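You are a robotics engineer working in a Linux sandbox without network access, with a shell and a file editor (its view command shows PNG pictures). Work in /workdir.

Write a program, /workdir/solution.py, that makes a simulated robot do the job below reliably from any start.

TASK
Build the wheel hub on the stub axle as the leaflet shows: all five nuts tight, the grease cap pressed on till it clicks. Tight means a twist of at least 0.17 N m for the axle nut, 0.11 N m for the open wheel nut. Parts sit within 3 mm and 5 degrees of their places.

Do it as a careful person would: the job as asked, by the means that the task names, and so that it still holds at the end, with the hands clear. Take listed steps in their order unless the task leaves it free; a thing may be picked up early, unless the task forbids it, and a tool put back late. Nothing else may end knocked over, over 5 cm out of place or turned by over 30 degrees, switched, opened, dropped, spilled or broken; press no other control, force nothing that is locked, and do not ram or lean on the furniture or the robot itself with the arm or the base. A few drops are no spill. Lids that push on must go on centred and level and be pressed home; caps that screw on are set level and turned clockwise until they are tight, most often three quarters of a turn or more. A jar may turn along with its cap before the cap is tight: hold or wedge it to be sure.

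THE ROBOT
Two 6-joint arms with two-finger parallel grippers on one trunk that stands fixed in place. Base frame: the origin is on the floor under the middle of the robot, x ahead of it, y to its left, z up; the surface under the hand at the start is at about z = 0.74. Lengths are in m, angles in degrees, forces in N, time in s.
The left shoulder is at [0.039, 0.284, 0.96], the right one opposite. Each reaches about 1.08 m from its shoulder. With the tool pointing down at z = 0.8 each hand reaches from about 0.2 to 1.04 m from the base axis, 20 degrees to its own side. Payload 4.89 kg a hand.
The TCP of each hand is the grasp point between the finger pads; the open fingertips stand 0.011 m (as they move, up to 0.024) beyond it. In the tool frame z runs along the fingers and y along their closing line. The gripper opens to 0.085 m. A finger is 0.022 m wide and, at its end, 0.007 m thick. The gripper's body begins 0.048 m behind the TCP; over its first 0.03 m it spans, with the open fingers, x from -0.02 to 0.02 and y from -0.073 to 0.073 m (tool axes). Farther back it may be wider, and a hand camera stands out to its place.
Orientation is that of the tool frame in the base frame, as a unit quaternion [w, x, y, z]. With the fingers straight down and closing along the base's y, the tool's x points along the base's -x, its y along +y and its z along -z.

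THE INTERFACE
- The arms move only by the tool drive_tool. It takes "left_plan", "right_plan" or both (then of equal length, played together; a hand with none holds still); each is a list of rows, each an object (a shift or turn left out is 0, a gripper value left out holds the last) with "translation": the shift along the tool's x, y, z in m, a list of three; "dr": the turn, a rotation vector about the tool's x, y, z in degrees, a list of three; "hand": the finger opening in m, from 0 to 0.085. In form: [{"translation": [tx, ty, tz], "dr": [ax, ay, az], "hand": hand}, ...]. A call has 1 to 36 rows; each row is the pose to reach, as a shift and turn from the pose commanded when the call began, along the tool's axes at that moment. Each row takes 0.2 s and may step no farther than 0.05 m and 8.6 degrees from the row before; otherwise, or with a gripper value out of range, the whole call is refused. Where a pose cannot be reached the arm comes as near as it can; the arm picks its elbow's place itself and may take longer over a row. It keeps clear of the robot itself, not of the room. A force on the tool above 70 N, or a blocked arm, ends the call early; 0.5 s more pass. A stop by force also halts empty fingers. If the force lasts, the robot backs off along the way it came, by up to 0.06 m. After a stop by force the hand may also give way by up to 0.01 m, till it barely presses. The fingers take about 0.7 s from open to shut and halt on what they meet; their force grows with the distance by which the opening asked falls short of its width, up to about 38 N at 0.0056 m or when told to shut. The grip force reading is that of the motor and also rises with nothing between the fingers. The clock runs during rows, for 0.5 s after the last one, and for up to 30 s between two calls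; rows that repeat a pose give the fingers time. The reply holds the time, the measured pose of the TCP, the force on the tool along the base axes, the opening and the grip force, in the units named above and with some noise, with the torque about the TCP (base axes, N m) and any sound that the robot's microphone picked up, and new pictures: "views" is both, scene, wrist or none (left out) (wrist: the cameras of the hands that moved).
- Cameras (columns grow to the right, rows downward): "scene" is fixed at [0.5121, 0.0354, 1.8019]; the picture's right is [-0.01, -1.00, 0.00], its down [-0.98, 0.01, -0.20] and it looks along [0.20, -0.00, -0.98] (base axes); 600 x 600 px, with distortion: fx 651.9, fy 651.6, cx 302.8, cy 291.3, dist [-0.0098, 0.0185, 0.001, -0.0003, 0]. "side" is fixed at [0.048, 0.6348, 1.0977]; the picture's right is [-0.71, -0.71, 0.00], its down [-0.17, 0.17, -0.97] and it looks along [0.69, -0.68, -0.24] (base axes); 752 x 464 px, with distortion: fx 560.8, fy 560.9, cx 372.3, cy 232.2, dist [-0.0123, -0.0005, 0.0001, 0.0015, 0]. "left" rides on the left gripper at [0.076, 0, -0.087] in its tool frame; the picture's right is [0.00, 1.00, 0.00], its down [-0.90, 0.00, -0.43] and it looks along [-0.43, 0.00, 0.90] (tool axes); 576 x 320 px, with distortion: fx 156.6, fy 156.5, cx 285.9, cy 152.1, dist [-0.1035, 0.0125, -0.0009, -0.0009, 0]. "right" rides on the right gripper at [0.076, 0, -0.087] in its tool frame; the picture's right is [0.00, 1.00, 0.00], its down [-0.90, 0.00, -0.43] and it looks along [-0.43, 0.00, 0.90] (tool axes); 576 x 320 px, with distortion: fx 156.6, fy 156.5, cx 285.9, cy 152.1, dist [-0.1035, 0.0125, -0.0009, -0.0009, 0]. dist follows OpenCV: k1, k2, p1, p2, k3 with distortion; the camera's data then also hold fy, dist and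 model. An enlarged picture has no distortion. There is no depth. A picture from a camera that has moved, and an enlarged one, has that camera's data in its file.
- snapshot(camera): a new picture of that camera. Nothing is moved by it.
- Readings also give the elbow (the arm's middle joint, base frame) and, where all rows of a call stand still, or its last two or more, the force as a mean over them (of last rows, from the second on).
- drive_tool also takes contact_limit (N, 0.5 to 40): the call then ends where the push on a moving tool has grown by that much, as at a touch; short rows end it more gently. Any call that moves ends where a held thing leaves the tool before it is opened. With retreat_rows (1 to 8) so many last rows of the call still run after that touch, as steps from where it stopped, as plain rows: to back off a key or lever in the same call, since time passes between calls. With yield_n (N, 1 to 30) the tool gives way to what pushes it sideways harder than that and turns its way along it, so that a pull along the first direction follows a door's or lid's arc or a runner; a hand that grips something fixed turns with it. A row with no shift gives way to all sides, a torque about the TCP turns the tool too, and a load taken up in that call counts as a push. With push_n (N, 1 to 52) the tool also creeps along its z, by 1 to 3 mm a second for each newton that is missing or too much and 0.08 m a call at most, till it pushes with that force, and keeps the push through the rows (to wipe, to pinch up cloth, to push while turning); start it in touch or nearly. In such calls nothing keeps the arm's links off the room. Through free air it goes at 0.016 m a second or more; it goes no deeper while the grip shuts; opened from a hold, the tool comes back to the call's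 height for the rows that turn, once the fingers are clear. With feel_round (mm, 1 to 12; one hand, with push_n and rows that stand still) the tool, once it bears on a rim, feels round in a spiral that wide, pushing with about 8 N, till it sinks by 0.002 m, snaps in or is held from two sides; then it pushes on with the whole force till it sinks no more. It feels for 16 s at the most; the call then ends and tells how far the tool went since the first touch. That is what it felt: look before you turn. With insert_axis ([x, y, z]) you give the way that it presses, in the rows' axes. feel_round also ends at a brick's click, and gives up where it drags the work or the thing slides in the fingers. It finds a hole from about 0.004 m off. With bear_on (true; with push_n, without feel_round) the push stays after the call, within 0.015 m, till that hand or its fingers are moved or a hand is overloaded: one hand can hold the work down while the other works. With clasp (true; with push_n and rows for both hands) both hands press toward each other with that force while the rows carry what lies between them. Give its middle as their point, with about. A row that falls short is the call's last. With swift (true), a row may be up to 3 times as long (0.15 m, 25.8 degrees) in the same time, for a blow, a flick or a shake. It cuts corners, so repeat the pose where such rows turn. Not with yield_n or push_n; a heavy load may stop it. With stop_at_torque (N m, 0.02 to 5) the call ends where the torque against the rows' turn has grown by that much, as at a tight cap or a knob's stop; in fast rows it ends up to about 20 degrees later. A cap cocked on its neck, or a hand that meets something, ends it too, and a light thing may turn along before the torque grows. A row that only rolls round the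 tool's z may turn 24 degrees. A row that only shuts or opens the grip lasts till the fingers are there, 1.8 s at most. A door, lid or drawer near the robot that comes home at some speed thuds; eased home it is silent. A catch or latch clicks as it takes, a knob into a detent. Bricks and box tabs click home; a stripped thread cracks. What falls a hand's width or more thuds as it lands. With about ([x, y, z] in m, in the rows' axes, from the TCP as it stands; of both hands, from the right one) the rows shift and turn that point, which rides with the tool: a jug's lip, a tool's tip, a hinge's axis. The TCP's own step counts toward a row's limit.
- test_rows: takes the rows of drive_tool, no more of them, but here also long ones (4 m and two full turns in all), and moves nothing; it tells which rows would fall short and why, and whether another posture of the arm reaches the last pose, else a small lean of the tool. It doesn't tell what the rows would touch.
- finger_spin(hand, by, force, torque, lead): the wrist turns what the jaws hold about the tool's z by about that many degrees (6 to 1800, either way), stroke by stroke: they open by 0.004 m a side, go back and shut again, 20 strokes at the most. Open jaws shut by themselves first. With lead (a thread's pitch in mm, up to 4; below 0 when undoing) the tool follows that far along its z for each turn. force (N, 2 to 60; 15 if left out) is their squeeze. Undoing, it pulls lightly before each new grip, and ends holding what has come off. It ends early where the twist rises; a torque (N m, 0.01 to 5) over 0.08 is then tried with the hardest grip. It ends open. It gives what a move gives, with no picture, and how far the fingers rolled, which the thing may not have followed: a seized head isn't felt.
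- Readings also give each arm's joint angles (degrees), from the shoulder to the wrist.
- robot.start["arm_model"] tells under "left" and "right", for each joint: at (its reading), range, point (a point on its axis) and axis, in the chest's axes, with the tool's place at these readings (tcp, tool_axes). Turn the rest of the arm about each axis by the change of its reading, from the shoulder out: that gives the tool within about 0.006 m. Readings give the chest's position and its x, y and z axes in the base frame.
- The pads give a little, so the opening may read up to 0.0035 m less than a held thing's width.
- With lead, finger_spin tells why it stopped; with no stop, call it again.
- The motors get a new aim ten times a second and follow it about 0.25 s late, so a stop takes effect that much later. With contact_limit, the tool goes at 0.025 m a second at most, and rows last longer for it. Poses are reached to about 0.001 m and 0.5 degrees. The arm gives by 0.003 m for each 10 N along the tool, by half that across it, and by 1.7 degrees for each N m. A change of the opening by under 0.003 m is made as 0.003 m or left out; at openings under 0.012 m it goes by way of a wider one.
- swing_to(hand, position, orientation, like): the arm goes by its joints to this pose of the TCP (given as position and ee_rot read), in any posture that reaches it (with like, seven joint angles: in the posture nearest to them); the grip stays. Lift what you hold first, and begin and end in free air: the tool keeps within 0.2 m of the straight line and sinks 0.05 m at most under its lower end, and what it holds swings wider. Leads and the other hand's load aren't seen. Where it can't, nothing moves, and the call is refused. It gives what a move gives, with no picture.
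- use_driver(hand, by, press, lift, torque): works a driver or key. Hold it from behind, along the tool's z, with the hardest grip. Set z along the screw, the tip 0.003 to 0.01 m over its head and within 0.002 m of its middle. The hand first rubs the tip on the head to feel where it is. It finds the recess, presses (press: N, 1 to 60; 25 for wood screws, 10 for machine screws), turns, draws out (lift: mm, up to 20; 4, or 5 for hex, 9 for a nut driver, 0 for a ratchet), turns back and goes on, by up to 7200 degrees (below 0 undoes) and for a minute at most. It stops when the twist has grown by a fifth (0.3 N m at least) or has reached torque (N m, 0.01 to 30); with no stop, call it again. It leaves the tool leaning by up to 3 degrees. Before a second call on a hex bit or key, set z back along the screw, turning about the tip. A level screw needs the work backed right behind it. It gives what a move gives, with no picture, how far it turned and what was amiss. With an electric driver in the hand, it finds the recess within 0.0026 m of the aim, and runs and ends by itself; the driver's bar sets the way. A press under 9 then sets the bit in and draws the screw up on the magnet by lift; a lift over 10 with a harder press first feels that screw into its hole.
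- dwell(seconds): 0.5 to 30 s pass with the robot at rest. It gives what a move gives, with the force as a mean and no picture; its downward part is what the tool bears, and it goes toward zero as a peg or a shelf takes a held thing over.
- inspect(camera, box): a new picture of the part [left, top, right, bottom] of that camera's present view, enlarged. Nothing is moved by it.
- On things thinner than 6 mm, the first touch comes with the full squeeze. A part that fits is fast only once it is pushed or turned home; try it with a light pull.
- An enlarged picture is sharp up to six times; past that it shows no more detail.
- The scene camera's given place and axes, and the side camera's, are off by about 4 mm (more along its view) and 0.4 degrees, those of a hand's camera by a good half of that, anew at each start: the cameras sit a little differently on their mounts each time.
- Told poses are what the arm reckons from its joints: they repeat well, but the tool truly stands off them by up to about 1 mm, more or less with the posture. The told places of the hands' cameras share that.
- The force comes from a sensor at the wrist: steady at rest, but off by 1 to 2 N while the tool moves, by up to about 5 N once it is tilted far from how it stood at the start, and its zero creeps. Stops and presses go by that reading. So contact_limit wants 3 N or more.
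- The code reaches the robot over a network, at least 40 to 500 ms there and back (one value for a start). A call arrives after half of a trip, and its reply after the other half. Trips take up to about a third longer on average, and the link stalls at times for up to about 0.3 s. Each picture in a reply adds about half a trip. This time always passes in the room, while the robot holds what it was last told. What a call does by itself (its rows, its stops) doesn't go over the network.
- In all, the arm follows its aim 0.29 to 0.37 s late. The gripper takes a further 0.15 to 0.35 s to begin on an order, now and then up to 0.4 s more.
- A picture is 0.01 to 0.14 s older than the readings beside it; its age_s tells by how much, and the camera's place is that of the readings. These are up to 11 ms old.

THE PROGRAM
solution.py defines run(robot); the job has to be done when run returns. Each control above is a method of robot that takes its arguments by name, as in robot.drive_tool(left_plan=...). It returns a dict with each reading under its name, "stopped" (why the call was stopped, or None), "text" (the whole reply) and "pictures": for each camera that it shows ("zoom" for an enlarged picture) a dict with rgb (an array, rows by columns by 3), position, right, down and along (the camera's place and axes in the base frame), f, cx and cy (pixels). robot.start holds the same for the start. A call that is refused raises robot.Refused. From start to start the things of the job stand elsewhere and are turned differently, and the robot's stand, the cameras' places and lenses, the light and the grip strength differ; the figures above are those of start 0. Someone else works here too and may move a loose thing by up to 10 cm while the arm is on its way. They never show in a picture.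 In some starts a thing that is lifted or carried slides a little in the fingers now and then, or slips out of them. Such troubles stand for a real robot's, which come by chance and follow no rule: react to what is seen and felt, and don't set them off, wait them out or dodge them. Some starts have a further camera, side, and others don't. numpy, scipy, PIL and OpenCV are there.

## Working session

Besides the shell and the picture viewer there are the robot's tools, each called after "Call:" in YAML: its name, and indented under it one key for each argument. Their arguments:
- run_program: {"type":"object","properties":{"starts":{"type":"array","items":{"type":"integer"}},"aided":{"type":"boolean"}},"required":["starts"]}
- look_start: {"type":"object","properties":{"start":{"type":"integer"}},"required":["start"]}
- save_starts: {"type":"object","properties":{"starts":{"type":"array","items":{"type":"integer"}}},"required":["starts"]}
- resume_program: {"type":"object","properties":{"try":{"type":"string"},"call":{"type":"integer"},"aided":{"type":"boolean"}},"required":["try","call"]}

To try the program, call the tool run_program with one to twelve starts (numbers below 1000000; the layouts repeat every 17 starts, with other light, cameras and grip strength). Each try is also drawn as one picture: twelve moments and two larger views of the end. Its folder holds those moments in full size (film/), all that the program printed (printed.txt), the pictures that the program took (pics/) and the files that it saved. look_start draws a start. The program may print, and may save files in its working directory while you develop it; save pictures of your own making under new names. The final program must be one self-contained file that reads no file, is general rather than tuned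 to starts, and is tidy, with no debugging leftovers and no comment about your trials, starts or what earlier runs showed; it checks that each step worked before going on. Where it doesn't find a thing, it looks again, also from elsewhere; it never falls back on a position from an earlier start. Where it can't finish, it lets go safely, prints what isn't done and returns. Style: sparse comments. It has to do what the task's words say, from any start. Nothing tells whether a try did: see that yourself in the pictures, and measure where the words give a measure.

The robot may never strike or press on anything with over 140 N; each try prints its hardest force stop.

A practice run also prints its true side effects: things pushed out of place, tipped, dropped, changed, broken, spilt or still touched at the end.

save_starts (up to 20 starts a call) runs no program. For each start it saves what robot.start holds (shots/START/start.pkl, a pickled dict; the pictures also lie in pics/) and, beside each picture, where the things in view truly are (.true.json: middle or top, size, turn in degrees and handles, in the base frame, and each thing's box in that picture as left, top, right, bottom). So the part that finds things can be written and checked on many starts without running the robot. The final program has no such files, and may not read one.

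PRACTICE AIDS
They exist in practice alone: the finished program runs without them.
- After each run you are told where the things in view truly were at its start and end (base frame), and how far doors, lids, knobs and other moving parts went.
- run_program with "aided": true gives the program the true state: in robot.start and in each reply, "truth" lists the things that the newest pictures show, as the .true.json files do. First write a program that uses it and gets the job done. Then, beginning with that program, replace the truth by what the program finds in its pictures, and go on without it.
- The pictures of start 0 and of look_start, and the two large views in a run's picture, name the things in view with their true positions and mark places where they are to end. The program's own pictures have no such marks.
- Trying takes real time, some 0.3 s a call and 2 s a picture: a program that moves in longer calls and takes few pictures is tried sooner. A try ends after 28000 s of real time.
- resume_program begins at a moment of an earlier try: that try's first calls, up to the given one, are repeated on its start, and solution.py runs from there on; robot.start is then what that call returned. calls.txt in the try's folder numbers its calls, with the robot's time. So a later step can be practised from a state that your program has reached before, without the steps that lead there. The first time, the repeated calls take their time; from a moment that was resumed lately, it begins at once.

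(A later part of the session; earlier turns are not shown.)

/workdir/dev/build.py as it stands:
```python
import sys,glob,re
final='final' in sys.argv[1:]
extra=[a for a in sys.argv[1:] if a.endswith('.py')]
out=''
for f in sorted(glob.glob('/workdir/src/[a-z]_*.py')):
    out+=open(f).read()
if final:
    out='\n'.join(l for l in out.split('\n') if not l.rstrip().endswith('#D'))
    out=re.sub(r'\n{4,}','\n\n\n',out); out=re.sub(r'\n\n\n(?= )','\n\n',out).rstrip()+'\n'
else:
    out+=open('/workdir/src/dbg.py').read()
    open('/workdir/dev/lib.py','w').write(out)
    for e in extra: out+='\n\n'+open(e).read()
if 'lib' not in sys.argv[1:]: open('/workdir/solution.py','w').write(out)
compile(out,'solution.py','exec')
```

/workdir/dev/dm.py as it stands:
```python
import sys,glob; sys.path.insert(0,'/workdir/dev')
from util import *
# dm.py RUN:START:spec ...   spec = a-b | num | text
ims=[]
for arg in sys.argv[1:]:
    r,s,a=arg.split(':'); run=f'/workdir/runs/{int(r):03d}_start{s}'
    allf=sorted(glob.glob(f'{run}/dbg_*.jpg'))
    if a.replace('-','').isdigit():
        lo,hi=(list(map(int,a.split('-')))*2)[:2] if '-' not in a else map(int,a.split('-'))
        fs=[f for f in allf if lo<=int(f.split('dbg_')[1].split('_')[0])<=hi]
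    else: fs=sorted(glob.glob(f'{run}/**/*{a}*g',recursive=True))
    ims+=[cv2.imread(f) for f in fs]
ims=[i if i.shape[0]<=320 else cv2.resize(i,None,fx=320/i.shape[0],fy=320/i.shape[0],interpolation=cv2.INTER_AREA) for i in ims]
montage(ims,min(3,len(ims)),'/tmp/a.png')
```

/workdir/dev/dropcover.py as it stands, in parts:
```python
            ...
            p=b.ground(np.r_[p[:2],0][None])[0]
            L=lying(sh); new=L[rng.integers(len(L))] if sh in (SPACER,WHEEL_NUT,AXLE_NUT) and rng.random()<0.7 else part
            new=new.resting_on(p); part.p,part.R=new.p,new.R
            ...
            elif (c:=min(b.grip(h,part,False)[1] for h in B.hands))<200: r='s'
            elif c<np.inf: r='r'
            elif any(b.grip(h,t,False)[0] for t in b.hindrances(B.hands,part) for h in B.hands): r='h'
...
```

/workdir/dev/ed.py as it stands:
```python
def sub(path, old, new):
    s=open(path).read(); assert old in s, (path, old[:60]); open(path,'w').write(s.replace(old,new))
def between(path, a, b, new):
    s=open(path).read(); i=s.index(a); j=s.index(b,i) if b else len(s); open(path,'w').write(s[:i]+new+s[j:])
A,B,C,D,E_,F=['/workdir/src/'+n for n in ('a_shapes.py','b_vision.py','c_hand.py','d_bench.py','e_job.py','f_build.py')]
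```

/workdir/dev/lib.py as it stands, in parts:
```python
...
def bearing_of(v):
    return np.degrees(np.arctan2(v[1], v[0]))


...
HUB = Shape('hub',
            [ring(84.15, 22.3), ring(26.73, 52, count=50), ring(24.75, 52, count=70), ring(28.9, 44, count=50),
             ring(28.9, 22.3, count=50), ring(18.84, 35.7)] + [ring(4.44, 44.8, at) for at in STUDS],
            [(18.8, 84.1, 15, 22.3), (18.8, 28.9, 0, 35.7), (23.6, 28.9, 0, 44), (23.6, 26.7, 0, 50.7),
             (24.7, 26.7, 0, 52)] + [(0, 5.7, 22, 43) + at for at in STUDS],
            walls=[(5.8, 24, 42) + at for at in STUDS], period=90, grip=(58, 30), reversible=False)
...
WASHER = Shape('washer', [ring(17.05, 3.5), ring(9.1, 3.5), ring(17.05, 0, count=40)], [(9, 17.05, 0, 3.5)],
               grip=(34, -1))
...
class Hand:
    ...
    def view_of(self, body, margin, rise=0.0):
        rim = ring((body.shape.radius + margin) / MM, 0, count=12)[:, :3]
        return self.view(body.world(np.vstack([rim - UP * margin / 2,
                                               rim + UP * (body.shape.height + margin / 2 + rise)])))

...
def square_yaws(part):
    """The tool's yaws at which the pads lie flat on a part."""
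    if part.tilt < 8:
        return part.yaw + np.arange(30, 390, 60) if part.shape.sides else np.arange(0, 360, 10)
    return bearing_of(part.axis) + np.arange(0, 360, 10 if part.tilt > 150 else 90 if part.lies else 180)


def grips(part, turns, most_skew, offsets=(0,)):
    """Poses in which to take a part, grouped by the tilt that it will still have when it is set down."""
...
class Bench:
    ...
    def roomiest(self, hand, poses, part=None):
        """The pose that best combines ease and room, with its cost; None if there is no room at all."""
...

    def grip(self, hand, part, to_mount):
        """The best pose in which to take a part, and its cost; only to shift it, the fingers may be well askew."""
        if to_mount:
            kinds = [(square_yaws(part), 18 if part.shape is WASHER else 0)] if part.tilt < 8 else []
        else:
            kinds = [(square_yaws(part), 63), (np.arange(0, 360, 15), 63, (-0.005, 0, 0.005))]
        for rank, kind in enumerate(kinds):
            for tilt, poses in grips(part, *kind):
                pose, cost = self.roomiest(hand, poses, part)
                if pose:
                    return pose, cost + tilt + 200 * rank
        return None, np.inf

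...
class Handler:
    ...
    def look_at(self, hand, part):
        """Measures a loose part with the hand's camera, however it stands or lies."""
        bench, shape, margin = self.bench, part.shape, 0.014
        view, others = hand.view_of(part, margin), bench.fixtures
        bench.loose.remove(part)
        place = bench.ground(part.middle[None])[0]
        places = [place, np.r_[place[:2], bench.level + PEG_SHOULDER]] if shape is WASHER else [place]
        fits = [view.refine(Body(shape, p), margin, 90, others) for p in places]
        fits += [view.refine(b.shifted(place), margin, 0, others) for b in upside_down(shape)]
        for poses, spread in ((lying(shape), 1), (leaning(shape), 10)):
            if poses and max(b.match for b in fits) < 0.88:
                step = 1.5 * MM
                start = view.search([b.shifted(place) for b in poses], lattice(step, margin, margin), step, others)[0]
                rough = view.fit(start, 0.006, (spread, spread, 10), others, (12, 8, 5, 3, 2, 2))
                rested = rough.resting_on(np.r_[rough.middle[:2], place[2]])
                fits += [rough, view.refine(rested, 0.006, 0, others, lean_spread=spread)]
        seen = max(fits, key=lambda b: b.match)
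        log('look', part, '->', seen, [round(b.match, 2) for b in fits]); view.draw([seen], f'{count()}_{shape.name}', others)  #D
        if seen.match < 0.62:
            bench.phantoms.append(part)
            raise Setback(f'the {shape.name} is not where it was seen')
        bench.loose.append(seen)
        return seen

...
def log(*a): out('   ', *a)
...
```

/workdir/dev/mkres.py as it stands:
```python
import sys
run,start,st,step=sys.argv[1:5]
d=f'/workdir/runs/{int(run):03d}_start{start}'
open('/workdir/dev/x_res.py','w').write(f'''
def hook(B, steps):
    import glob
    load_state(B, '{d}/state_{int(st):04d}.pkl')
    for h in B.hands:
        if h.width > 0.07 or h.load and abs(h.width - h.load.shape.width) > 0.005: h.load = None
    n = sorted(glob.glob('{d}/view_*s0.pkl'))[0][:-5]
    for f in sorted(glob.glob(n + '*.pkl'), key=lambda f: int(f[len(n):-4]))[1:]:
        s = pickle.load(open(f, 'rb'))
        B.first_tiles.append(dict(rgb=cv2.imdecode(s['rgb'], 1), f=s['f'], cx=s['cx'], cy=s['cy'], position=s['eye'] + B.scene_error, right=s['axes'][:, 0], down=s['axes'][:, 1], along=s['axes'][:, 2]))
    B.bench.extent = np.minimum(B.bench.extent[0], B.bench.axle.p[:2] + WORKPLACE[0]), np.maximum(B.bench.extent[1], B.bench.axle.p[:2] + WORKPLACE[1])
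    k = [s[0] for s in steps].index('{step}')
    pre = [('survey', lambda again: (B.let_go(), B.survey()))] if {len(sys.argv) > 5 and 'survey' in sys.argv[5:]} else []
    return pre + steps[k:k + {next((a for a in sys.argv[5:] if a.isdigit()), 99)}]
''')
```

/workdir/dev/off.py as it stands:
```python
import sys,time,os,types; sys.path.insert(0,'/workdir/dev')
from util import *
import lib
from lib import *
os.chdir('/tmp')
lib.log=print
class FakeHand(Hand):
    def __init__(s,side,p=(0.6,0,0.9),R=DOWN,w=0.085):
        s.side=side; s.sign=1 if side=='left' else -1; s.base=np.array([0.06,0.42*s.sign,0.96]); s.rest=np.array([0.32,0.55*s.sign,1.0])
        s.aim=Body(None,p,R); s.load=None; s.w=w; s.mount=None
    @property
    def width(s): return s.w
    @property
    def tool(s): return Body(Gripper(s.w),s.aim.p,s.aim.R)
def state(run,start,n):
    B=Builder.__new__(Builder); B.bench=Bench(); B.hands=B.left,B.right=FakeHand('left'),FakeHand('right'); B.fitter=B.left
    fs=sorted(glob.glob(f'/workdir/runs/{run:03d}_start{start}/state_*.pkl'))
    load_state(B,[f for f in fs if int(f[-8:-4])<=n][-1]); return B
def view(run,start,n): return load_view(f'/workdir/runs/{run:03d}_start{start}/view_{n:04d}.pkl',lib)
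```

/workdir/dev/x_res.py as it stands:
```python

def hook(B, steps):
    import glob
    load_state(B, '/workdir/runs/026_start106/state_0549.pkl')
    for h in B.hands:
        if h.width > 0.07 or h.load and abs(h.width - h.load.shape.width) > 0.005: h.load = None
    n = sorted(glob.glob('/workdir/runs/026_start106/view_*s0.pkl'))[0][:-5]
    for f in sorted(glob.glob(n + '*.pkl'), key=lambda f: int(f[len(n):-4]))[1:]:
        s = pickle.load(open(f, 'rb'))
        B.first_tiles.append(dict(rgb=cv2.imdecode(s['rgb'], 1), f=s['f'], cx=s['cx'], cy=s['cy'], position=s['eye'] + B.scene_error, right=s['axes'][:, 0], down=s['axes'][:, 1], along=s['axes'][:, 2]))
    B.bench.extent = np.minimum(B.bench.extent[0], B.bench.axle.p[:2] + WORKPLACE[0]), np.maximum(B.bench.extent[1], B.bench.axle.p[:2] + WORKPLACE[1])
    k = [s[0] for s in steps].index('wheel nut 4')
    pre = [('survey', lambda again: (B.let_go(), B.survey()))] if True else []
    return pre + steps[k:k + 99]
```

```bash
cd /workdir; grep -v "large" runs/028_start106/log.txt | cut -c1-200 | head -75; python3 dev/dm.py "28:106:wheel nut"
```

```text
    ===== survey
[1] 1602.5 R drive_ n1 h30  [739.7 -57.6 888.8] yaw -23.0 [41.6 28. ] F [-1.8  0.5  0.2] T [-0.16 -0.13 -0.14] w 30.0 g 0.1 
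[2] 1603.7 R drive_ n2   [739.6 -57.6 899. ] yaw -23.0 [41.4 28. ] F [-0.9  0.2 -0.6] T [-0.05  0.01 -0.08] w 30.0 g 0.0 
[3] 1608.1 R drive_ n18 h85  [ 319.5 -549.8  999.5] yaw 0.0 [ 0.2 -0.2] F [ 0.  -0.5 -0.5] T [0.01 0.01 0.02] w 85.2 g 0.0 
    hub <hub [670.7  99.9 779. ] yaw 33.2 lean [0. 0.] m 0.00> -> <hub [669.3  98.5 780.2] yaw 33.2 lean [ 0.  -0.2] m 0.91>
    stock peg(564,-294,739 1.00) wheel nut(834,-37,739 0.49)
    stock peg(564,-294,739 1.00) wheel nut(833,-37,739 T 0.95)
    ===== wheel nut 4
    grip <tool [833.4 -37.3 766.2] yaw -160.0 lean [ 0. -0.] m 0.00> room 3.1
[17] 1623.2 R drive_ n20 h34  [832.8 -37.5 887.1] yaw 20.0 [ 0. -0.] F [-0.6 -0.7  0.2] T [ 0.03 -0.08  0.01] w 33.9 g 0.0 
[18] 1627.2 R drive_ n16  {'contact_limit': 8} [833.2 -37.3 817.4] yaw 20.0 [ 0. -0.] F [-0.8 -0.4  0.3] T [-0.01 -0.11  0.04] w 33.9 g 0.0 
    look <wheel nut [836.6 -46.2 748.7] yaw -160.0 lean [-84.6 -30.8] m 0.95> -> <wheel nut [836.5 -44.3 750.1] yaw -164.8 lean [-84.4 -31.3] m 0.95> [0.29, 0.95, 0.95]
[20] 1628.8 R drive_ n2 h34 {'contact_limit': 8} [833.5 -35.1 818.4] yaw 20.5 [ 0. -0.] F [-0.6 -0.7  0.2] T [ 0.03 -0.1   0.02] w 33.9 g 0.1 
[21] 1632.0 R drive_ n12  {'contact_limit': 8} [833.  -35.3 767.4] yaw 20.5 [ 0. -0.] F [-0.6 -0.4  0.2] T [ 0.   -0.09  0.02] w 33.9 g 0.1 
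[22] 1633.6 R drive_ n1 h0  [833.  -35.3 767.5] yaw 20.5 [ 0. -0.] F [-0.6 -0.5  0.4] T [ 0.06 -0.05  0.03] w 18.9 g 24.6 
[23] 1634.6 R drive_ n1   [833.  -35.3 767.5] yaw 20.5 [ 0. -0.] F [-0.5 -0.6  0.5] T [ 0.01 -0.07  0.03] w 18.9 g 25.2 
[24] 1636.3 R drive_ n5   [833.1 -35.3 815.5] yaw 20.5 [ 0. -0.] F [-0.9 -0.3 -0.6] T [-0.03 -0.14  0.03] w 0.0 g 19.5 stopped in row 5 (right hand): the held thing left the tool
    SETBACK the wheel nut slipped out of the fingers
[25] 1637.9 R drive_ n1 h30  [833.1 -35.3 815.6] yaw 20.5 [ 0. -0.] F [-0.8 -0.4 -0.6] T [-0.01 -0.13  0.03] w 30.0 g 0.1 
[26] 1639.9 R drive_ n6   [833.1 -35.4 888.6] yaw 20.5 [ 0. -0.] F [-0.9 -0.5 -0.9] T [ 0.01 -0.13  0.02] w 30.0 g 0.1 
[27] 1644.7 R drive_ n20 h85  [ 319.6 -549.2 1000.2] yaw 0.2 [ 0.3 -0.2] F [-0.4 -0.3 -0.4] T [ 0.   -0.06  0.03] w 85.2 g 0.0 
    hub <hub [670.7  99.9 779. ] yaw 33.2 lean [0. 0.] m 0.00> -> <hub [669.3  98.5 780.2] yaw 33.2 lean [ 0.  -0.2] m 0.92>
    stock peg(564,-294,739 1.00) wheel nut(845,-76,739 0.94)
[41] 1656.3 L drive_ n18 h32  [708.4  41.1 888.3] yaw -20.6 [0.1 0.1] F [0.  0.1 0.2] T [-0.03 -0.01  0.  ] w 31.5 g 0.1 
[42] 1657.7 L drive_ n3  {'contact_limit': 8} [708.4  41.2 880.9] yaw -20.5 [0.1 0.1] F [0.5 0.  0.3] T [0.01 0.07 0.  ] w 31.5 g 0.1 
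    spindle <wheel nut [709.8  40.5 800.6] yaw -15.2 lean [-0.1  0.6] m 0.33> off [ 0.85 -0.91 -0.66]
[44] 1659.3 L drive_ n2   [708.5  41.1 888.2] yaw -20.5 [0.1 0.1] F [ 0.5  0.3 -0.1] T [-0.02  0.08 -0.03] w 31.5 g 0.0 
[45] 1661.9 L drive_ n9 h32  [709.4  41.4 888.2] yaw 39.2 [-0.   0.1] F [0.4 0.4 0.2] T [-0.06  0.05 -0.03] w 31.5 g 0.0 
[46] 1663.3 L drive_ n3  {'contact_limit': 8} [709.1  41.3 881. ] yaw 39.7 [-0.   0.1] F [0.4 0.3 0.1] T [-0.05  0.05  0.01] w 31.5 g 0.1 
    spindle <wheel nut [709.7  42.2 800.6] yaw 15.1 lean [-0.  -0.2] m 0.33> off [ 0.69  0.87 -0.65]
    grip <tool [845.  -75.7 772.2] yaw -130.2 lean [ 0. -0.] m 0.00> room 12.7
[48] 1665.1 L drive_ n2   [709.4  41.2 888.2] yaw 39.7 [-0.   0.1] F [ 0.2  0.4 -0.4] T [-0.04  0.02 -0.02] w 31.5 g 0.0 
[49] 1669.5 L drive_ n18 h85  [319.7 550.5 997.8] yaw -0.2 [-0.1  0. ] F [ 0.3  0.5 -0.1] T [-0.05  0.03 -0.02] w 85.2 g 0.0 
[50] 1674.3 R drive_ n19 h32  [845.2 -76.5 887. ] yaw 49.7 [-0.2  0.2] F [-0.8 -0.7  0. ] T [ 0.02 -0.13  0.03] w 32.1 g 0.1 
[51] 1678.2 R drive_ n16  {'contact_limit': 8} [845.4 -76.3 816.4] yaw 49.7 [-0.2  0.2] F [-0.6 -0.1  0.2] T [-0.06 -0.08  0.04] w 32.1 g 0.0 
    look <wheel nut [845.  -75.7 739. ] yaw 19.8 lean [-0.  0.] m 0.94> -> <wheel nut [843.7 -74.5 740.8] yaw 19.5 lean [-1.2  1.7] m 0.87> [0.86, 0.36, 0.35, 0.6, 0.87]
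[53] 1680.0 R drive_ n2 h32 {'contact_limit': 8} [844.1 -75.  818. ] yaw 49.7 [-0.3  0. ] F [-0.4 -0.8 -0.4] T [ 0.06 -0.06  0.03] w 32.1 g 0.1 
[54] 1682.8 R drive_ n10  {'contact_limit': 8} [844.3 -75.  773.1] yaw 49.7 [-0.2  0.2] F [-0.6  0.1  0.1] T [-0.09 -0.09  0.03] w 32.1 g 0.0 
[55] 1684.4 R drive_ n1 h0  [844.3 -75.  773. ] yaw 49.7 [-0.3  0. ] F [-0.7 -0.   0.2] T [-0.05 -0.13  0.03] w 18.9 g 24.7 
[56] 1685.4 R drive_ n1   [844.2 -75.  773. ] yaw 49.7 [-0.2  0.2] F [-0.7 -0.   0.2] T [-0.08 -0.1   0.03] w 18.9 g 25.1 
[57] 1687.2 R drive_ n5   [844.1 -74.8 821.3] yaw 49.7 [-0.2  0.2] F [-0.5  0.  -0.6] T [-0.05 -0.1   0.01] w 18.9 g 24.7 
[58] 1689.0 R drive_ n5   [749.3 -78.3 820.9] yaw 19.8 [ 0.7 -1.9] F [-0.3 -0.2 -0.5] T [-0.04 -0.06  0.01] w 18.9 g 25.4 
[59] 1690.6 R drive_ n4  {'contact_limit': 8} [749.3 -78.6 806.1] yaw 19.9 [ 0.7 -1.9] F [-0.9 -0.6  0.2] T [ 0.02 -0.12  0.03] w 18.9 g 25.4 
[60] 1693.4 R drive_ n13  {'contact_limit': 5} [749.5 -78.2 773.2] yaw 19.8 [ 0.7 -1.9] F [-0.2  0.1  0.8] T [-0.08 -0.1   0.05] w 18.9 g 24.5 stopped in row 11 (right hand): CONTACT
[61] 1694.8 R drive_ n1 h32  [749.4 -78.2 773.2] yaw 19.8 [ 0.7 -1.9] F [-0.6 -0.2  0.3] T [-0.07 -0.15  0.05] w 32.4 g 0.0 
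    grip <tool [750.7 -77.8 772.2] yaw 139.7 lean [ 0. -0.] m 0.00> room 16.0
[62] 1697.4 R drive_ n9   [750.1 -78.6 889. ] yaw 19.8 [ 0.7 -1.9] F [-0.2 -0.3 -0.8] T [-0.02 -0.05  0.02] w 32.4 g 0.0 
[63] 1701.8 R drive_ n18 h85  [ 321.4 -551.4 1001.5] yaw 0.2 [0.3 0. ] F [-0.6  0.2 -0.3] T [-0.09 -0.1   0.  ] w 85.2 g 0.1 
[64] 1706.8 L drive_ n21 h32  [751.3 -76.6 886.3] yaw -40.1 [-0.   0.3] F [0.6 1.  0.3] T [-0.13  0.11  0.  ] w 32.4 g 0.1 
[65] 1710.7 L drive_ n15  {'contact_limit': 8} [751.5 -77.5 817.8] yaw -40.3 [0.  0.1] F [ 0.1  0.7 -0.3] T [-0.07  0.03 -0.01] w 32.4 g 0.1 
    look <wheel nut [750.7 -77.8 739. ] yaw -10.3 lean [-0.  0.] m 0.87> -> <wheel nut [751.2 -78.  740.3] yaw -10.4 lean [-0.  0.] m 0.96> [0.96]
[67] 1712.1 L drive_ n2 h32 {'contact_limit': 8} [751.7 -78.5 818.8] yaw -40.3 [0.  0.1] F [0.2 0.6 0.1] T [-0.06  0.03  0.  ] w 32.4 g 0.1 
[68] 1715.1 L drive_ n11  {'contact_limit': 8} [751.8 -78.3 773.5] yaw -40.3 [0.  0.1] F [0.  0.  0.5] T [ 0.03 -0.01 -0.01] w 32.4 g 0.0 
[69] 1716.5 L drive_ n1 h0  [751.7 -78.3 773.5] yaw -40.4 [ 0.2 -0.4] F [0.  0.3 0.6] T [-0.05  0.03 -0.03] w 18.9 g 24.4 
[70] 1717.5 L drive_ n1   [751.7 -78.3 773.5] yaw -40.4 [ 0.2 -0.4] F [-0.1  0.3  0.7] T [ 0.    0.01 -0.03] w 18.9 g 25.1 
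[71] 1720.3 L drive_ n10   [750.6 -78.7 897.5] yaw -40.4 [ 0.2 -0.4] F [ 0.1  0.5 -0.4] T [-0.08  0.01 -0.03] w 18.9 g 24.6 
[72] 1722.1 L drive_ n5   [709.1  40.9 897.3] yaw -57.0 [ 0.1 -0.3] F [0.5 0.1 0. ] T [-0.02  0.09 -0.02] w 18.9 g 24.7 
    load <wheel nut [ 0.7  0.  33.2] yaw 150.0 lean [-0.   0.2] m 0.96> -> <wheel nut [ 0.   0.1 34.1] yaw 149.7 lean [0.  0.2] m 0.93>
    stud <stud [709.   41.4 801.3] yaw -56.8 lean [0. 0.] m 0.00> -> <stud [708.9  40.2 801.3] yaw -57.0 lean [-0. -0.] m 0.97>
[75] 1724.9 L drive_ n8  {'contact_limit': 8} [708.6  40.5 866. ] yaw -57.0 [ 0.1 -0.3] F [0.7 0.6 0.2] T [-0.07  0.1   0.  ] w 18.9 g 24.9 
[76] 1726.5 L drive_ n4  {'contact_limit': 8} [708.4  40.3 862.3] yaw -57.0 [ 0.1 -0.3] F [0.4 0.6 0.3] T [-0.07  0.07 -0.01] w 18.9 g 24.5 
[77] 1729.5 L drive_ n12  {'contact_limit': 6} [708.7  40.  845.4] yaw -57.0 [-0.2 -0.1] F [0.1 1.4 1.7] T [-0.15  0.05 -0.01] w 18.9 g 25.1 stopped in row 12 (left hand): CONTACT
    lowered <wheel nut [708.8  39.9 811.3] yaw -26.6 lean [-0. -0.] m 0.93> off [-0.01 -0.19] lowest 72.3
[78] 1794.1 L finger   {'hand': 'left', 'by': 1800, 'lead': 1.5, 'torque': 0.17600000000000002} [709.3  41.  841.2] yaw -166.4 [-0.5  0.5] F [0.2 0.4 0.2] T [-0.03  0.02 -0.03] w 29.1 g 0.1 fingers ro
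    spindle <wheel nut [708.6  40.8 807.7] yaw -16.4 lean [ 0.1 -0.4] m 0.97> off [-0.25  0.6   4.69]
[80] 1795.7 L drive_ n2  {'contact_limit': 8} [709.2  40.8 841.3] yaw -166.4 [0.1 0.2] F [0.4 0.4 0.5] T [-0.05  0.04 -0.01] w 29.1 g 0.0 
[81] 1859.0 L finger   {'hand': 'left', 'by': 1800, 'lead': 1.5, 'torque': 0.17600000000000002} [708.9  41.  837.5] yaw -166.2 [-0.2  0.3] F [0.3 0.6 0.5] T [-0.03  0.07 -0.02] w 29.1 g 0.1 fingers ro
    spindle <wheel nut [708.4  40.9 803.8] yaw -16.2 lean [ 0.1 -0.3] m 0.98> off [-0.17  0.17  0.81]
[83] 1860.6 L drive_ n2  {'contact_limit': 8} [707.9  40.5 837.1] yaw -166.2 [-0.1 -0. ] F [0.6 0.5 0.5] T [-0.05  0.07 -0.02] w 29.1 g 0.2 
[84] 1896.3 L finger   {'hand': 'left', 'by': 1800, 'lead': 1.5, 'torque': 0.17600000000000002} [706.9  40.2 836.7] yaw 0.5 [ 0. -0.] F [0.2 0.5 0.2] T [-0.09  0.02  0.  ] w 29.7 g 0.1 fingers rolled:
    spindle <wheel nut [706.7  40.2 803.3] yaw -29.5 lean [-0.  -0.3] m 0.94> off [-1.74 -0.71  0.34]
[86] 1897.8 L drive_ n2  {'contact_limit': 8} [706.9  40.2 836.7] yaw 0.5 [ 0. -0.] F [0.1 0.8 0.3] T [-0.11  0.01  0.  ] w 29.7 g 0.0 
[87] 1898.8 L drive_ n1   [706.9  40.2 836.7] yaw 0.5 [ 0. -0.] F [0.1 0.6 0.2] T [-0.09 -0.02  0.  ] w 29.7 g 0.2 
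[88] 1899.8 L drive_ n1   [706.9  40.2 836.7] yaw 0.5 [ 0. -0.] F [0.1 0.6 0.2] T [-0.09 -0.02  0.  ] w 29.7 g 0.1 
[89] 1900.8 L drive_ n1   [706.9  40.2 836.7] yaw 0.5 [ 0. -0.] F [0.1 0.6 0.2] T [-0.09  0.02 -0.01] w 29.7 g 0.0 
```

View /tmp/a.png

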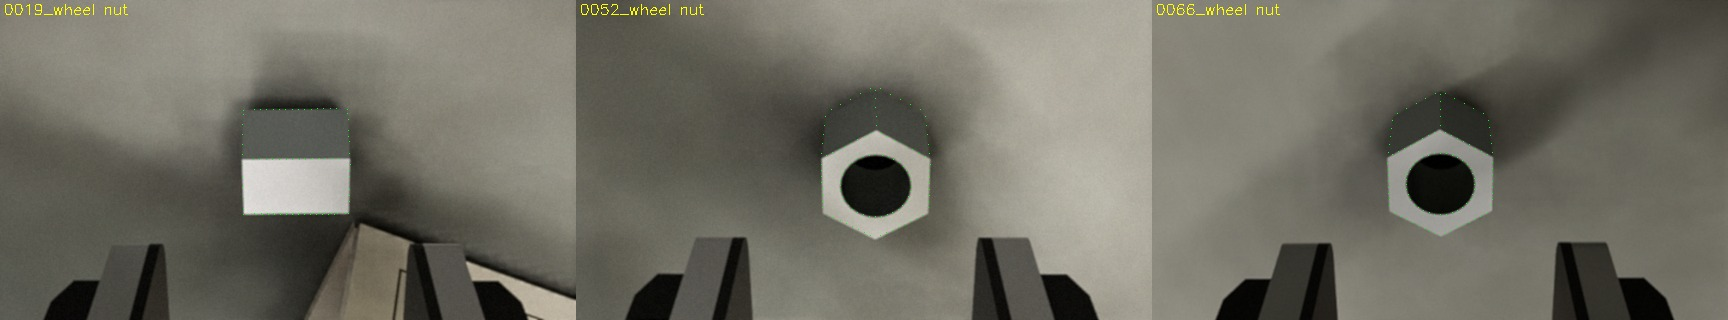

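```bash
cd /workdir; cat > /tmp/e3.py <<'EOF'
import sys; sys.path.insert(0,'/workdir/dev')
from ed import *
sub(E_,'''        seen = max(fits, key=lambda b: b.match)
        log('look',''','''        seen = max(fits, key=lambda b: b.match - 0.1 * (1 < b.tilt < 8))
        log('look',''')
EOF
python3 /tmp/e3.py; cat > dev/x_askew.py <<'EOF'
# test only: the first shifts of a part use grips that are off square
_hook0 = hook
def hook(B, steps):
    steps = _hook0(B, steps)
    todo = list(OFFS)
    grip0, down0 = B.bench.grip, B.set_down
    def grip(hand, part, to_mount):
        if not todo: return grip0(hand, part, to_mount)
        if to_mount: return None, np.inf
        off, shift = todo[0]
        base = bearing_of(part.axis) if part.tilt > 8 else part.yaw + 30
        for tilt, poses in grips(part, base + np.array([off, -off, 180 + off, 180 - off]), 63, (shift,))[::-1 if len(todo) > 1 else 1]:
            pose, cost = B.bench.roomiest(hand, poses, part)
            if pose: return pose, cost
        return None, np.inf
    def down(hand):
        down0(hand)
        if todo: log('ASKEW done', todo.pop(0))
    B.bench.grip, B.set_down = grip, down
    return steps
EOF
python3 dev/mkres.py 26 108 51 "spacer" survey 1; echo "OFFS=[(45,0),(30,0.005),(60,-0.005),(38,0)]" > /tmp/offs.py; python3 dev/build.py dev/x_res.py /tmp/offs.py dev/x_askew.py
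```

```text
(no output)
```

Call:
resume_program:
  try: "026_start108"
  call: 51

```text
start 108: the program ran to its end; ended at 400 s after 168 calls; force stops 0; side effects: none; picture: runs/029_start108/film.png
truly, at the start (base frame, m): sealed bearing middle [0.668, 0.014, 0.747], turned 1.0 degrees; sealed bearing middle [0.785, -0.069, 0.747], turned -174.0 degrees; spacer tube middle [0.935, 0.234, 0.751], turned -112.0 degrees; wheel hub middle [0.728, 0.318, 0.766], turned -158.0 degrees; thrust washer middle [0.676, -0.171, 0.759], turned -70.0 degrees; axle nut middle [0.847, -0.026, 0.747], turned -108.0 degrees; grease cap middle [0.919, -0.1, 0.756], turned 97.0 degrees; open wheel nut middle [0.985, 0.041, 0.749], turned 129.0 degrees; open wheel nut middle [0.88, 0.038, 0.749], turned -22.0 degrees; open wheel nut middle [0.92, 0.011, 0.749], turned 15.0 degrees; open wheel nut middle [0.701, 0.153, 0.749], turned -168.0 degrees; washer peg middle [0.676, -0.171, 0.751], turned -70.0 degrees
truly, at the end (base frame, m): sealed bearing middle [0.82, 0.15, 0.787], turned 10.0 degrees; sealed bearing middle [0.785, -0.069, 0.747], turned -174.0 degrees; spacer tube middle [0.82, 0.149, 0.805], turned -150.0 degrees; wheel hub middle [0.728, 0.318, 0.766], turned -158.0 degrees; thrust washer middle [0.676, -0.171, 0.759], turned -70.0 degrees; axle nut middle [0.847, -0.026, 0.747], turned -108.0 degrees; grease cap middle [0.919, -0.1, 0.756], turned 97.0 degrees; open wheel nut middle [0.985, 0.041, 0.749], turned 129.0 degrees; open wheel nut middle [0.88, 0.038, 0.749], turned -22.0 degrees; open wheel nut middle [0.92, 0.011, 0.749], turned 15.0 degrees; open wheel nut middle [0.701, 0.153, 0.749], turned -168.0 degrees
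setback: the spacer slipped out of the fingers
setback: the spacer slipped out of the fingers
```

```bash
cd /workdir; grep -E "ASKEW|SETBACK|look|grip <|n1 h0|CONTACT|left the|stock" runs/029_start108/log.txt | sed -E 's/stock.*(spacer\([^)]*\)).*/stock \1/' | cut -c1-200
```

```text
    stock spacer(928,190,739 0.52)
    stock spacer(934,188,739 T 0.97)
    grip <tool [932.8 189.7 767.7] yaw 126.3 lean [-7.3 -5.3] m 0.00> room 16.1
    look <spacer [932.4 177.  753.2] yaw 82.0 lean [-89.   13.7] m 0.97> -> <spacer [932.6 176.2 753.4] yaw -98.7 lean [ 88.7 -13.9] m 0.85> [0.26, 0.85, 0.85, 0.49, 0.44]
[26] 134.7 L drive_ n1 h0  [933.2 188.3 767.7] yaw -54.1 [-7.4 -5.1] F [-0.3  0.3  0.9] T [-0.02  0.01  0.  ] w 35.2 g 36.0 
[29] 140.1 L drive_ n9   [914.1 289.  837.8] yaw -0.1 [-0.  -9.1] F [0.3 0.4 0.3] T [-0.04  0.03 -0.01] w 0.0 g 29.2 stopped in row 9 (left hand): the held thing left the tool
    SETBACK the spacer slipped out of the fingers
    stock spacer(1023,323,739 0.47)
    stock spacer(1021,324,739 T 0.70)
    grip <tool [1015.5  320.5  768.7] yaw -144.9 lean [ 15.5 -22.1] m 0.00> room 16.2
    look <spacer [1031.5  322.3  753.2] yaw -10.0 lean [15.4 88.7] m 0.70> -> <spacer [1019.6  310.9  753.9] yaw -101.8 lean [ 88.1 -17.4] m 0.86> [0.26, 0.86, 0.86, 0.35, 0.33]
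[59] 189.2 L drive_ n1 h0  [1016.5  317.9  769.7] yaw 33.9 [ 15.  -22.3] F [-0.1  1.3  1. ] T [-0.13  0.02 -0.03] w 34.5 g 35.8 
[64] 199.2 L drive_ n13  {'contact_limit': 5} [912.  314.5 769.7] yaw 39.7 [ 17.6 -20.9] F [0.8 1.3 1.4] T [-0.19  0.05 -0.04] w 34.5 g 35.7 stopped in row 12 (left hand): CONTACT
    ASKEW done (45, 0)
    grip <tool [922.  319.6 766.2] yaw -170.2 lean [ 0. -0.] m 0.00> room 15.9
    look <spacer [908.6 311.7 753.2] yaw 31.2 lean [-57.4  69. ] m 0.86> -> <spacer [913.5 307.2 754.1] yaw -92.6 lean [89.6 -7.7] m 0.88> [0.34, 0.88, 0.88, 0.29, 0.32]
    grip <tool [917.3 322.2 767.1] yaw -124.9 lean [ 0. -0.] m 0.00> room 15.9
    look <spacer [913.5 307.2 754.1] yaw -92.6 lean [89.6 -7.7] m 0.88> -> <spacer [913.9 308.  752.8] yaw -93.5 lean [89.2 -7.7] m 0.88> [0.32, 0.86, 0.88, 0.51, 0.44]
[76] 224.4 L drive_ n1 h0  [917.9 323.4 765.3] yaw 54.9 [-0.1 -0.1] F [-0.   0.2  0.4] T [0.   0.   0.01] w 34.7 g 35.9 
[79] 229.6 L drive_ n8   [920.9 318.6 835.5] yaw 0.0 [ 0.1 -0.5] F [0.3 0.6 0.1] T [-0.07  0.04 -0.01] w 0.0 g 28.7 stopped in row 8 (left hand): the held thing left the tool
    SETBACK the spacer slipped out of the fingers
    stock hub(728,318,739 0.84) peg(676,-172,739 1.00) grease cap(920,-101,739 0.94) washer(677,-180,747 0.94) wheel nut(700,153,739 0.95) bearing(785,-70,739 0.89) wheel nut(985,41,739 0.94) wheel nu
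    stock spacer(830,317,739 T 0.62)
    grip <tool [835.3 317.8 766.2] yaw -168.1 lean [ 0. -0.] m 0.00> room 10.2
    look <spacer [822.3 309.4 753.2] yaw 42.8 lean [-60.1  67. ] m 0.62> -> <spacer [839.  309.2 751.3] yaw -43.6 lean [64.2 62.8] m 0.70> [0.32, 0.7, 0.68, 0.42, 0.43]
    grip <tool [836.1 315.7 764.2] yaw 164.4 lean [ 0. -0.] m 0.00> room 9.8
    look <spacer [839.  309.2 751.3] yaw -43.6 lean [64.2 62.8] m 0.70> -> <spacer [837.6 308.5 753.1] yaw -43.6 lean [64.2 62.9] m 0.70> [0.23, 0.7, 0.69, 0.26, 0.37]
[113] 285.6 L drive_ n1 h0  [834.8 315.1 766.2] yaw -15.6 [ 0.1 -0.4] F [-0.1  0.4  0.8] T [-0.02 -0.06  0.  ] w 34.7 g 35.5 
[118] 295.4 L drive_ n13  {'contact_limit': 5} [877.1 318.4 765.5] yaw -0.0 [-0.1  0.1] F [0.1 0.6 0. ] T [-0.07  0.01 -0.02] w 34.0 g 36.1 stopped in row 12 (left hand): CONTACT
    ASKEW done (30, 0.005)
    grip <tool [869.4 314.  766.2] yaw -120.0 lean [ 0. -0.] m 0.00> room 15.3
    look <spacer [882.9 318.4 753.2] yaw -115.5 lean [ -0.  -89.8] m 0.70> -> <spacer [882.5 318.8 753.6] yaw 154.3 lean [-36.8 -81.8] m 0.91> [0.26, 0.81, 0.91]
[126] 313.6 L drive_ n1 h0  [868.4 320.5 766.7] yaw 35.7 [ 0.  -0.1] F [-0.2  0.5  0.4] T [-0.06 -0.06  0.01] w 22.1 g 35.3 
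[131] 324.0 L drive_ n13  {'contact_limit': 5} [866.8 318.9 766.5] yaw 0.2 [ 0.  -0.1] F [0.2 0.4 1. ] T [-0.07 -0.02  0.  ] w 22.1 g 36.0 stopped in row 12 (left hand): CONTACT
    ASKEW done (60, -0.005)
    grip <tool [866.7 312.4 768.2] yaw -127.8 lean [ 28.5 -22.1] m 0.00> room 9.3
    look <spacer [871.8 307.9 753.2] yaw -179.6 lean [90.   0.4] m 0.91> -> <spacer [873.2 308.5 753.9] yaw -91.8 lean [90. -1.] m 0.89> [0.28, 0.89, 0.89]
[139] 342.2 L drive_ n1 h0  [868.1 313.4 769.2] yaw 51.1 [ 28.1 -22.5] F [0.2 1.2 0.9] T [-0.13  0.09  0.  ] w 35.2 g 36.0 
[144] 354.4 L drive_ n13  {'contact_limit': 5} [873.7 333.7 764.5] yaw 79.8 [-53.    9.3] F [0.9 0.2 3.2] T [ 0.27 -0.03 -0.07] w 35.2 g 35.8 stopped in row 10 (left hand): CONTACT
    ASKEW done (38, 0)
    grip <tool [871.1 318.7 770.9] yaw -170.0 lean [ 0. -0.] m 0.00> room 16.3
    look <spacer [871.1 318.7 761.2] yaw -99.9 lean [-0.  0.] m 0.89> -> <spacer [862.1 318.7 739.6] yaw 0.0 lean [-0. -0.] m 0.95> [0.95]
[152] 372.6 L drive_ n1 h0  [862.4 318.4 771.2] yaw 9.9 [0.1 0. ] F [0.1 0.1 0.5] T [-0.01  0.02  0.  ] w 27.6 g 35.5 
[160] 389.9 L drive_ n4  {'contact_limit': 6} [821.2 149.4 825.2] yaw -10.6 [-0.  -0.3] F [0.3 0.1 1. ] T [-0.03 -0.01  0.02] w 27.6 g 36.2 stopped in row 4 (left hand): CONTACT
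```

```bash
cd /workdir; python3 dev/dm.py "29:108:spacer"
```

```text
(no output)
```

View /tmp/a.png

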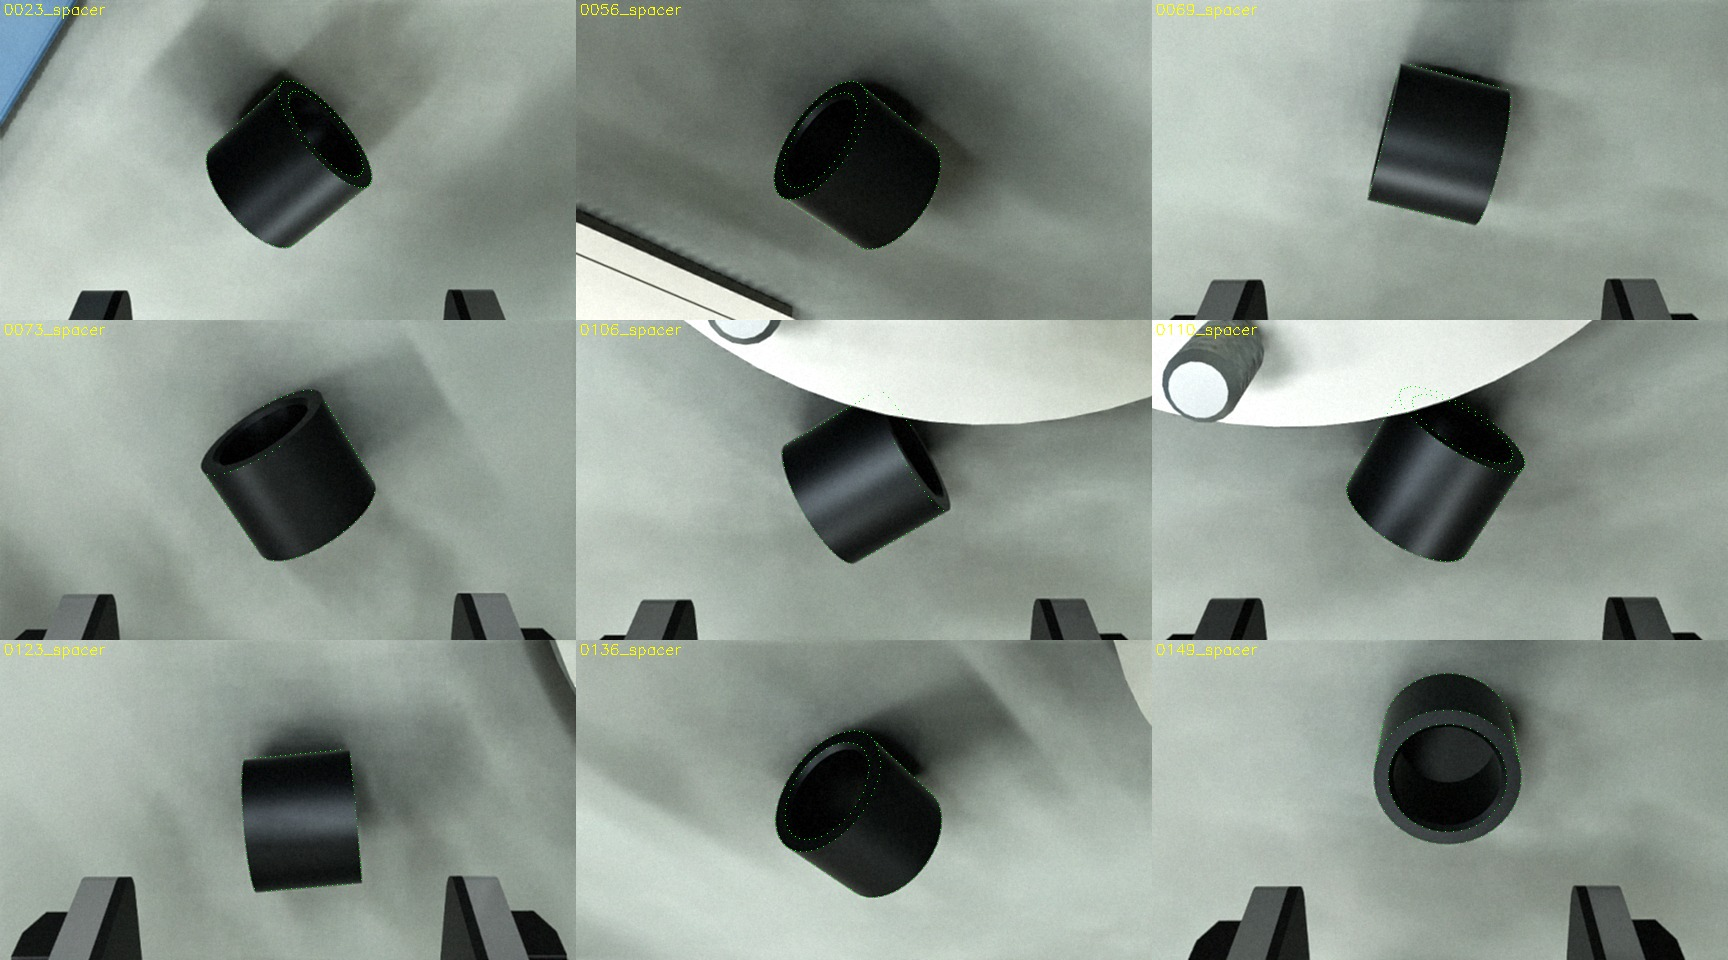

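```bash
cd /workdir; cat > /tmp/e4.py <<'EOF'
import sys; sys.path.insert(0,'/workdir/dev')
from ed import *
sub(E_,'''        view, others = hand.view_of(part, margin), bench.fixtures
        bench.loose.remove(part)
''','''        bench.loose.remove(part)
        view, others = hand.view_of(part, margin), bench.fixtures + [b for b in bench.loose if b.shape is HUB]
''')
between(D,'    def grip(self','        for rank, kind','''    def grip(self, hand, part, to_mount):
        """The best pose in which to take a part, and its cost; only to shift it, the fingers may be well askew."""
        square = square_yaws(part)
        if to_mount:
            kinds = [(square, 18 if part.shape is WASHER else 0)] if part.tilt < 8 else []
        else:
            askew = (0, 15, 30, 45) if len(square) < 10 else (0,)
            kinds = [(square, 63)] + [(np.union1d(square - a, square + a), 63, (-0.005, 0, 0.005)) for a in askew]
''')
EOF
python3 /tmp/e4.py; python3 dev/build.py lib; sed -i "s/elif c<np.inf: r='r'/elif c<np.inf: r='r%d'%(c\/\/200)/" dev/dropcover.py; sed -i "s/            L=lying(sh)/            if b.hub and gap(p,b.axle.p)<0.075: continue\n            L=lying(sh)/" dev/dropcover.py; (OMP_NUM_THREADS=1 timeout 3000 python3 dev/dropcover.py 2 > /tmp/dc2.txt 2>&1 &  OMP_NUM_THREADS=1 timeout 3000 python3 dev/dropcover.py 3 > /tmp/dc3.txt 2>&1; wait); cat /tmp/dc2.txt /tmp/dc3.txt
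```

```text
75 axle nut up [800.  63. 746.] R 87 bear -26 base 822 leaflet 134 peg [387]
75 grease cap up [801. 112. 755.] R 81 bear 8 base 803 leaflet 145 peg [431]
76 outer bearing up [919. 263. 745.] R 99 bear 7 base 873 leaflet 136 peg [450]
78 outer bearing up [813. 230. 746.] R 94 bear -12 base 776 leaflet 153 peg [435]
78 grease cap up [1109.  -16.  755.] R 470 bear -34 base 1124 leaflet 72 peg [550]
80 wheel nut 3 lies [849. 185. 748.] R 79 bear -10 base 814 leaflet 155 peg [276]
80 wheel nut 3 up [838. 156. 748.] R 80 bear -33 base 822 leaflet 157 peg [249]
81 wheel nut 3 lies [808. 126. 749.] R 91 bear -15 base 809 leaflet 133 peg [361]
84 wheel nut 1 up [926.  62. 749.] R 112 bear -20 base 937 leaflet 130 peg [307]
85 wheel nut 3 lies [800. 107. 748.] R 79 bear 5 base 813 leaflet 135 peg [348]
86 wheel nut 1 lies [899.  91. 749.] R 79 bear -6 base 900 leaflet 146 peg [384]
89 wheel nut 1 lies [746.  60. 749.] R 84 bear -28 base 780 leaflet 103 peg [386]
91 wheel nut 3 lies [930. 108. 749.] R 117 bear -21 base 920 leaflet 138 peg [369]
{'.': 244, 's': 448, 'G': 13, 'r2': 9, 'r1': 11, 'h': 4}
76 outer bearing up [915. 243. 745.] R 95 bear -4 base 873 leaflet 142 peg [432]
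76 wheel nut 3 lies [900. 253. 747.] R 79 bear 2 base 862 leaflet 156 peg [427]
76 wheel nut 3 lies [1034.   46.  747.] R 296 bear -44 base 1047 leaflet 48 peg [391]
78 axle nut lies [805. 222. 751.] R 88 bear -19 base 764 leaflet 160 peg [419]
79 outer bearing up [877.  79. 747.] R 109 bear -11 base 885 leaflet 161 peg [423]
80 axle nut lies [849. 189. 751.] R 79 bear -8 base 818 leaflet 156 peg [278]
84 outer bearing up [924.  70. 746.] R 107 bear -16 base 932 leaflet 132 peg [314]
85 grease cap up [815.  68. 755.] R 99 bear -18 base 833 leaflet 132 peg [318]
87 outer bearing up [870. 142. 746.] R 99 bear -4 base 856 leaflet 166 peg [278]
91 wheel nut 3 lies [914. 186. 749.] R 100 bear 21 base 891 leaflet 162 peg [424]
{'.': 243, 's': 463, 'r2': 7, 'r1': 17, 'G': 10, 'h': 2, 'r4': 1, 'r3': 1}
```

```bash
cd /workdir; python3 dev/build.py
```

```text
(no output)
```

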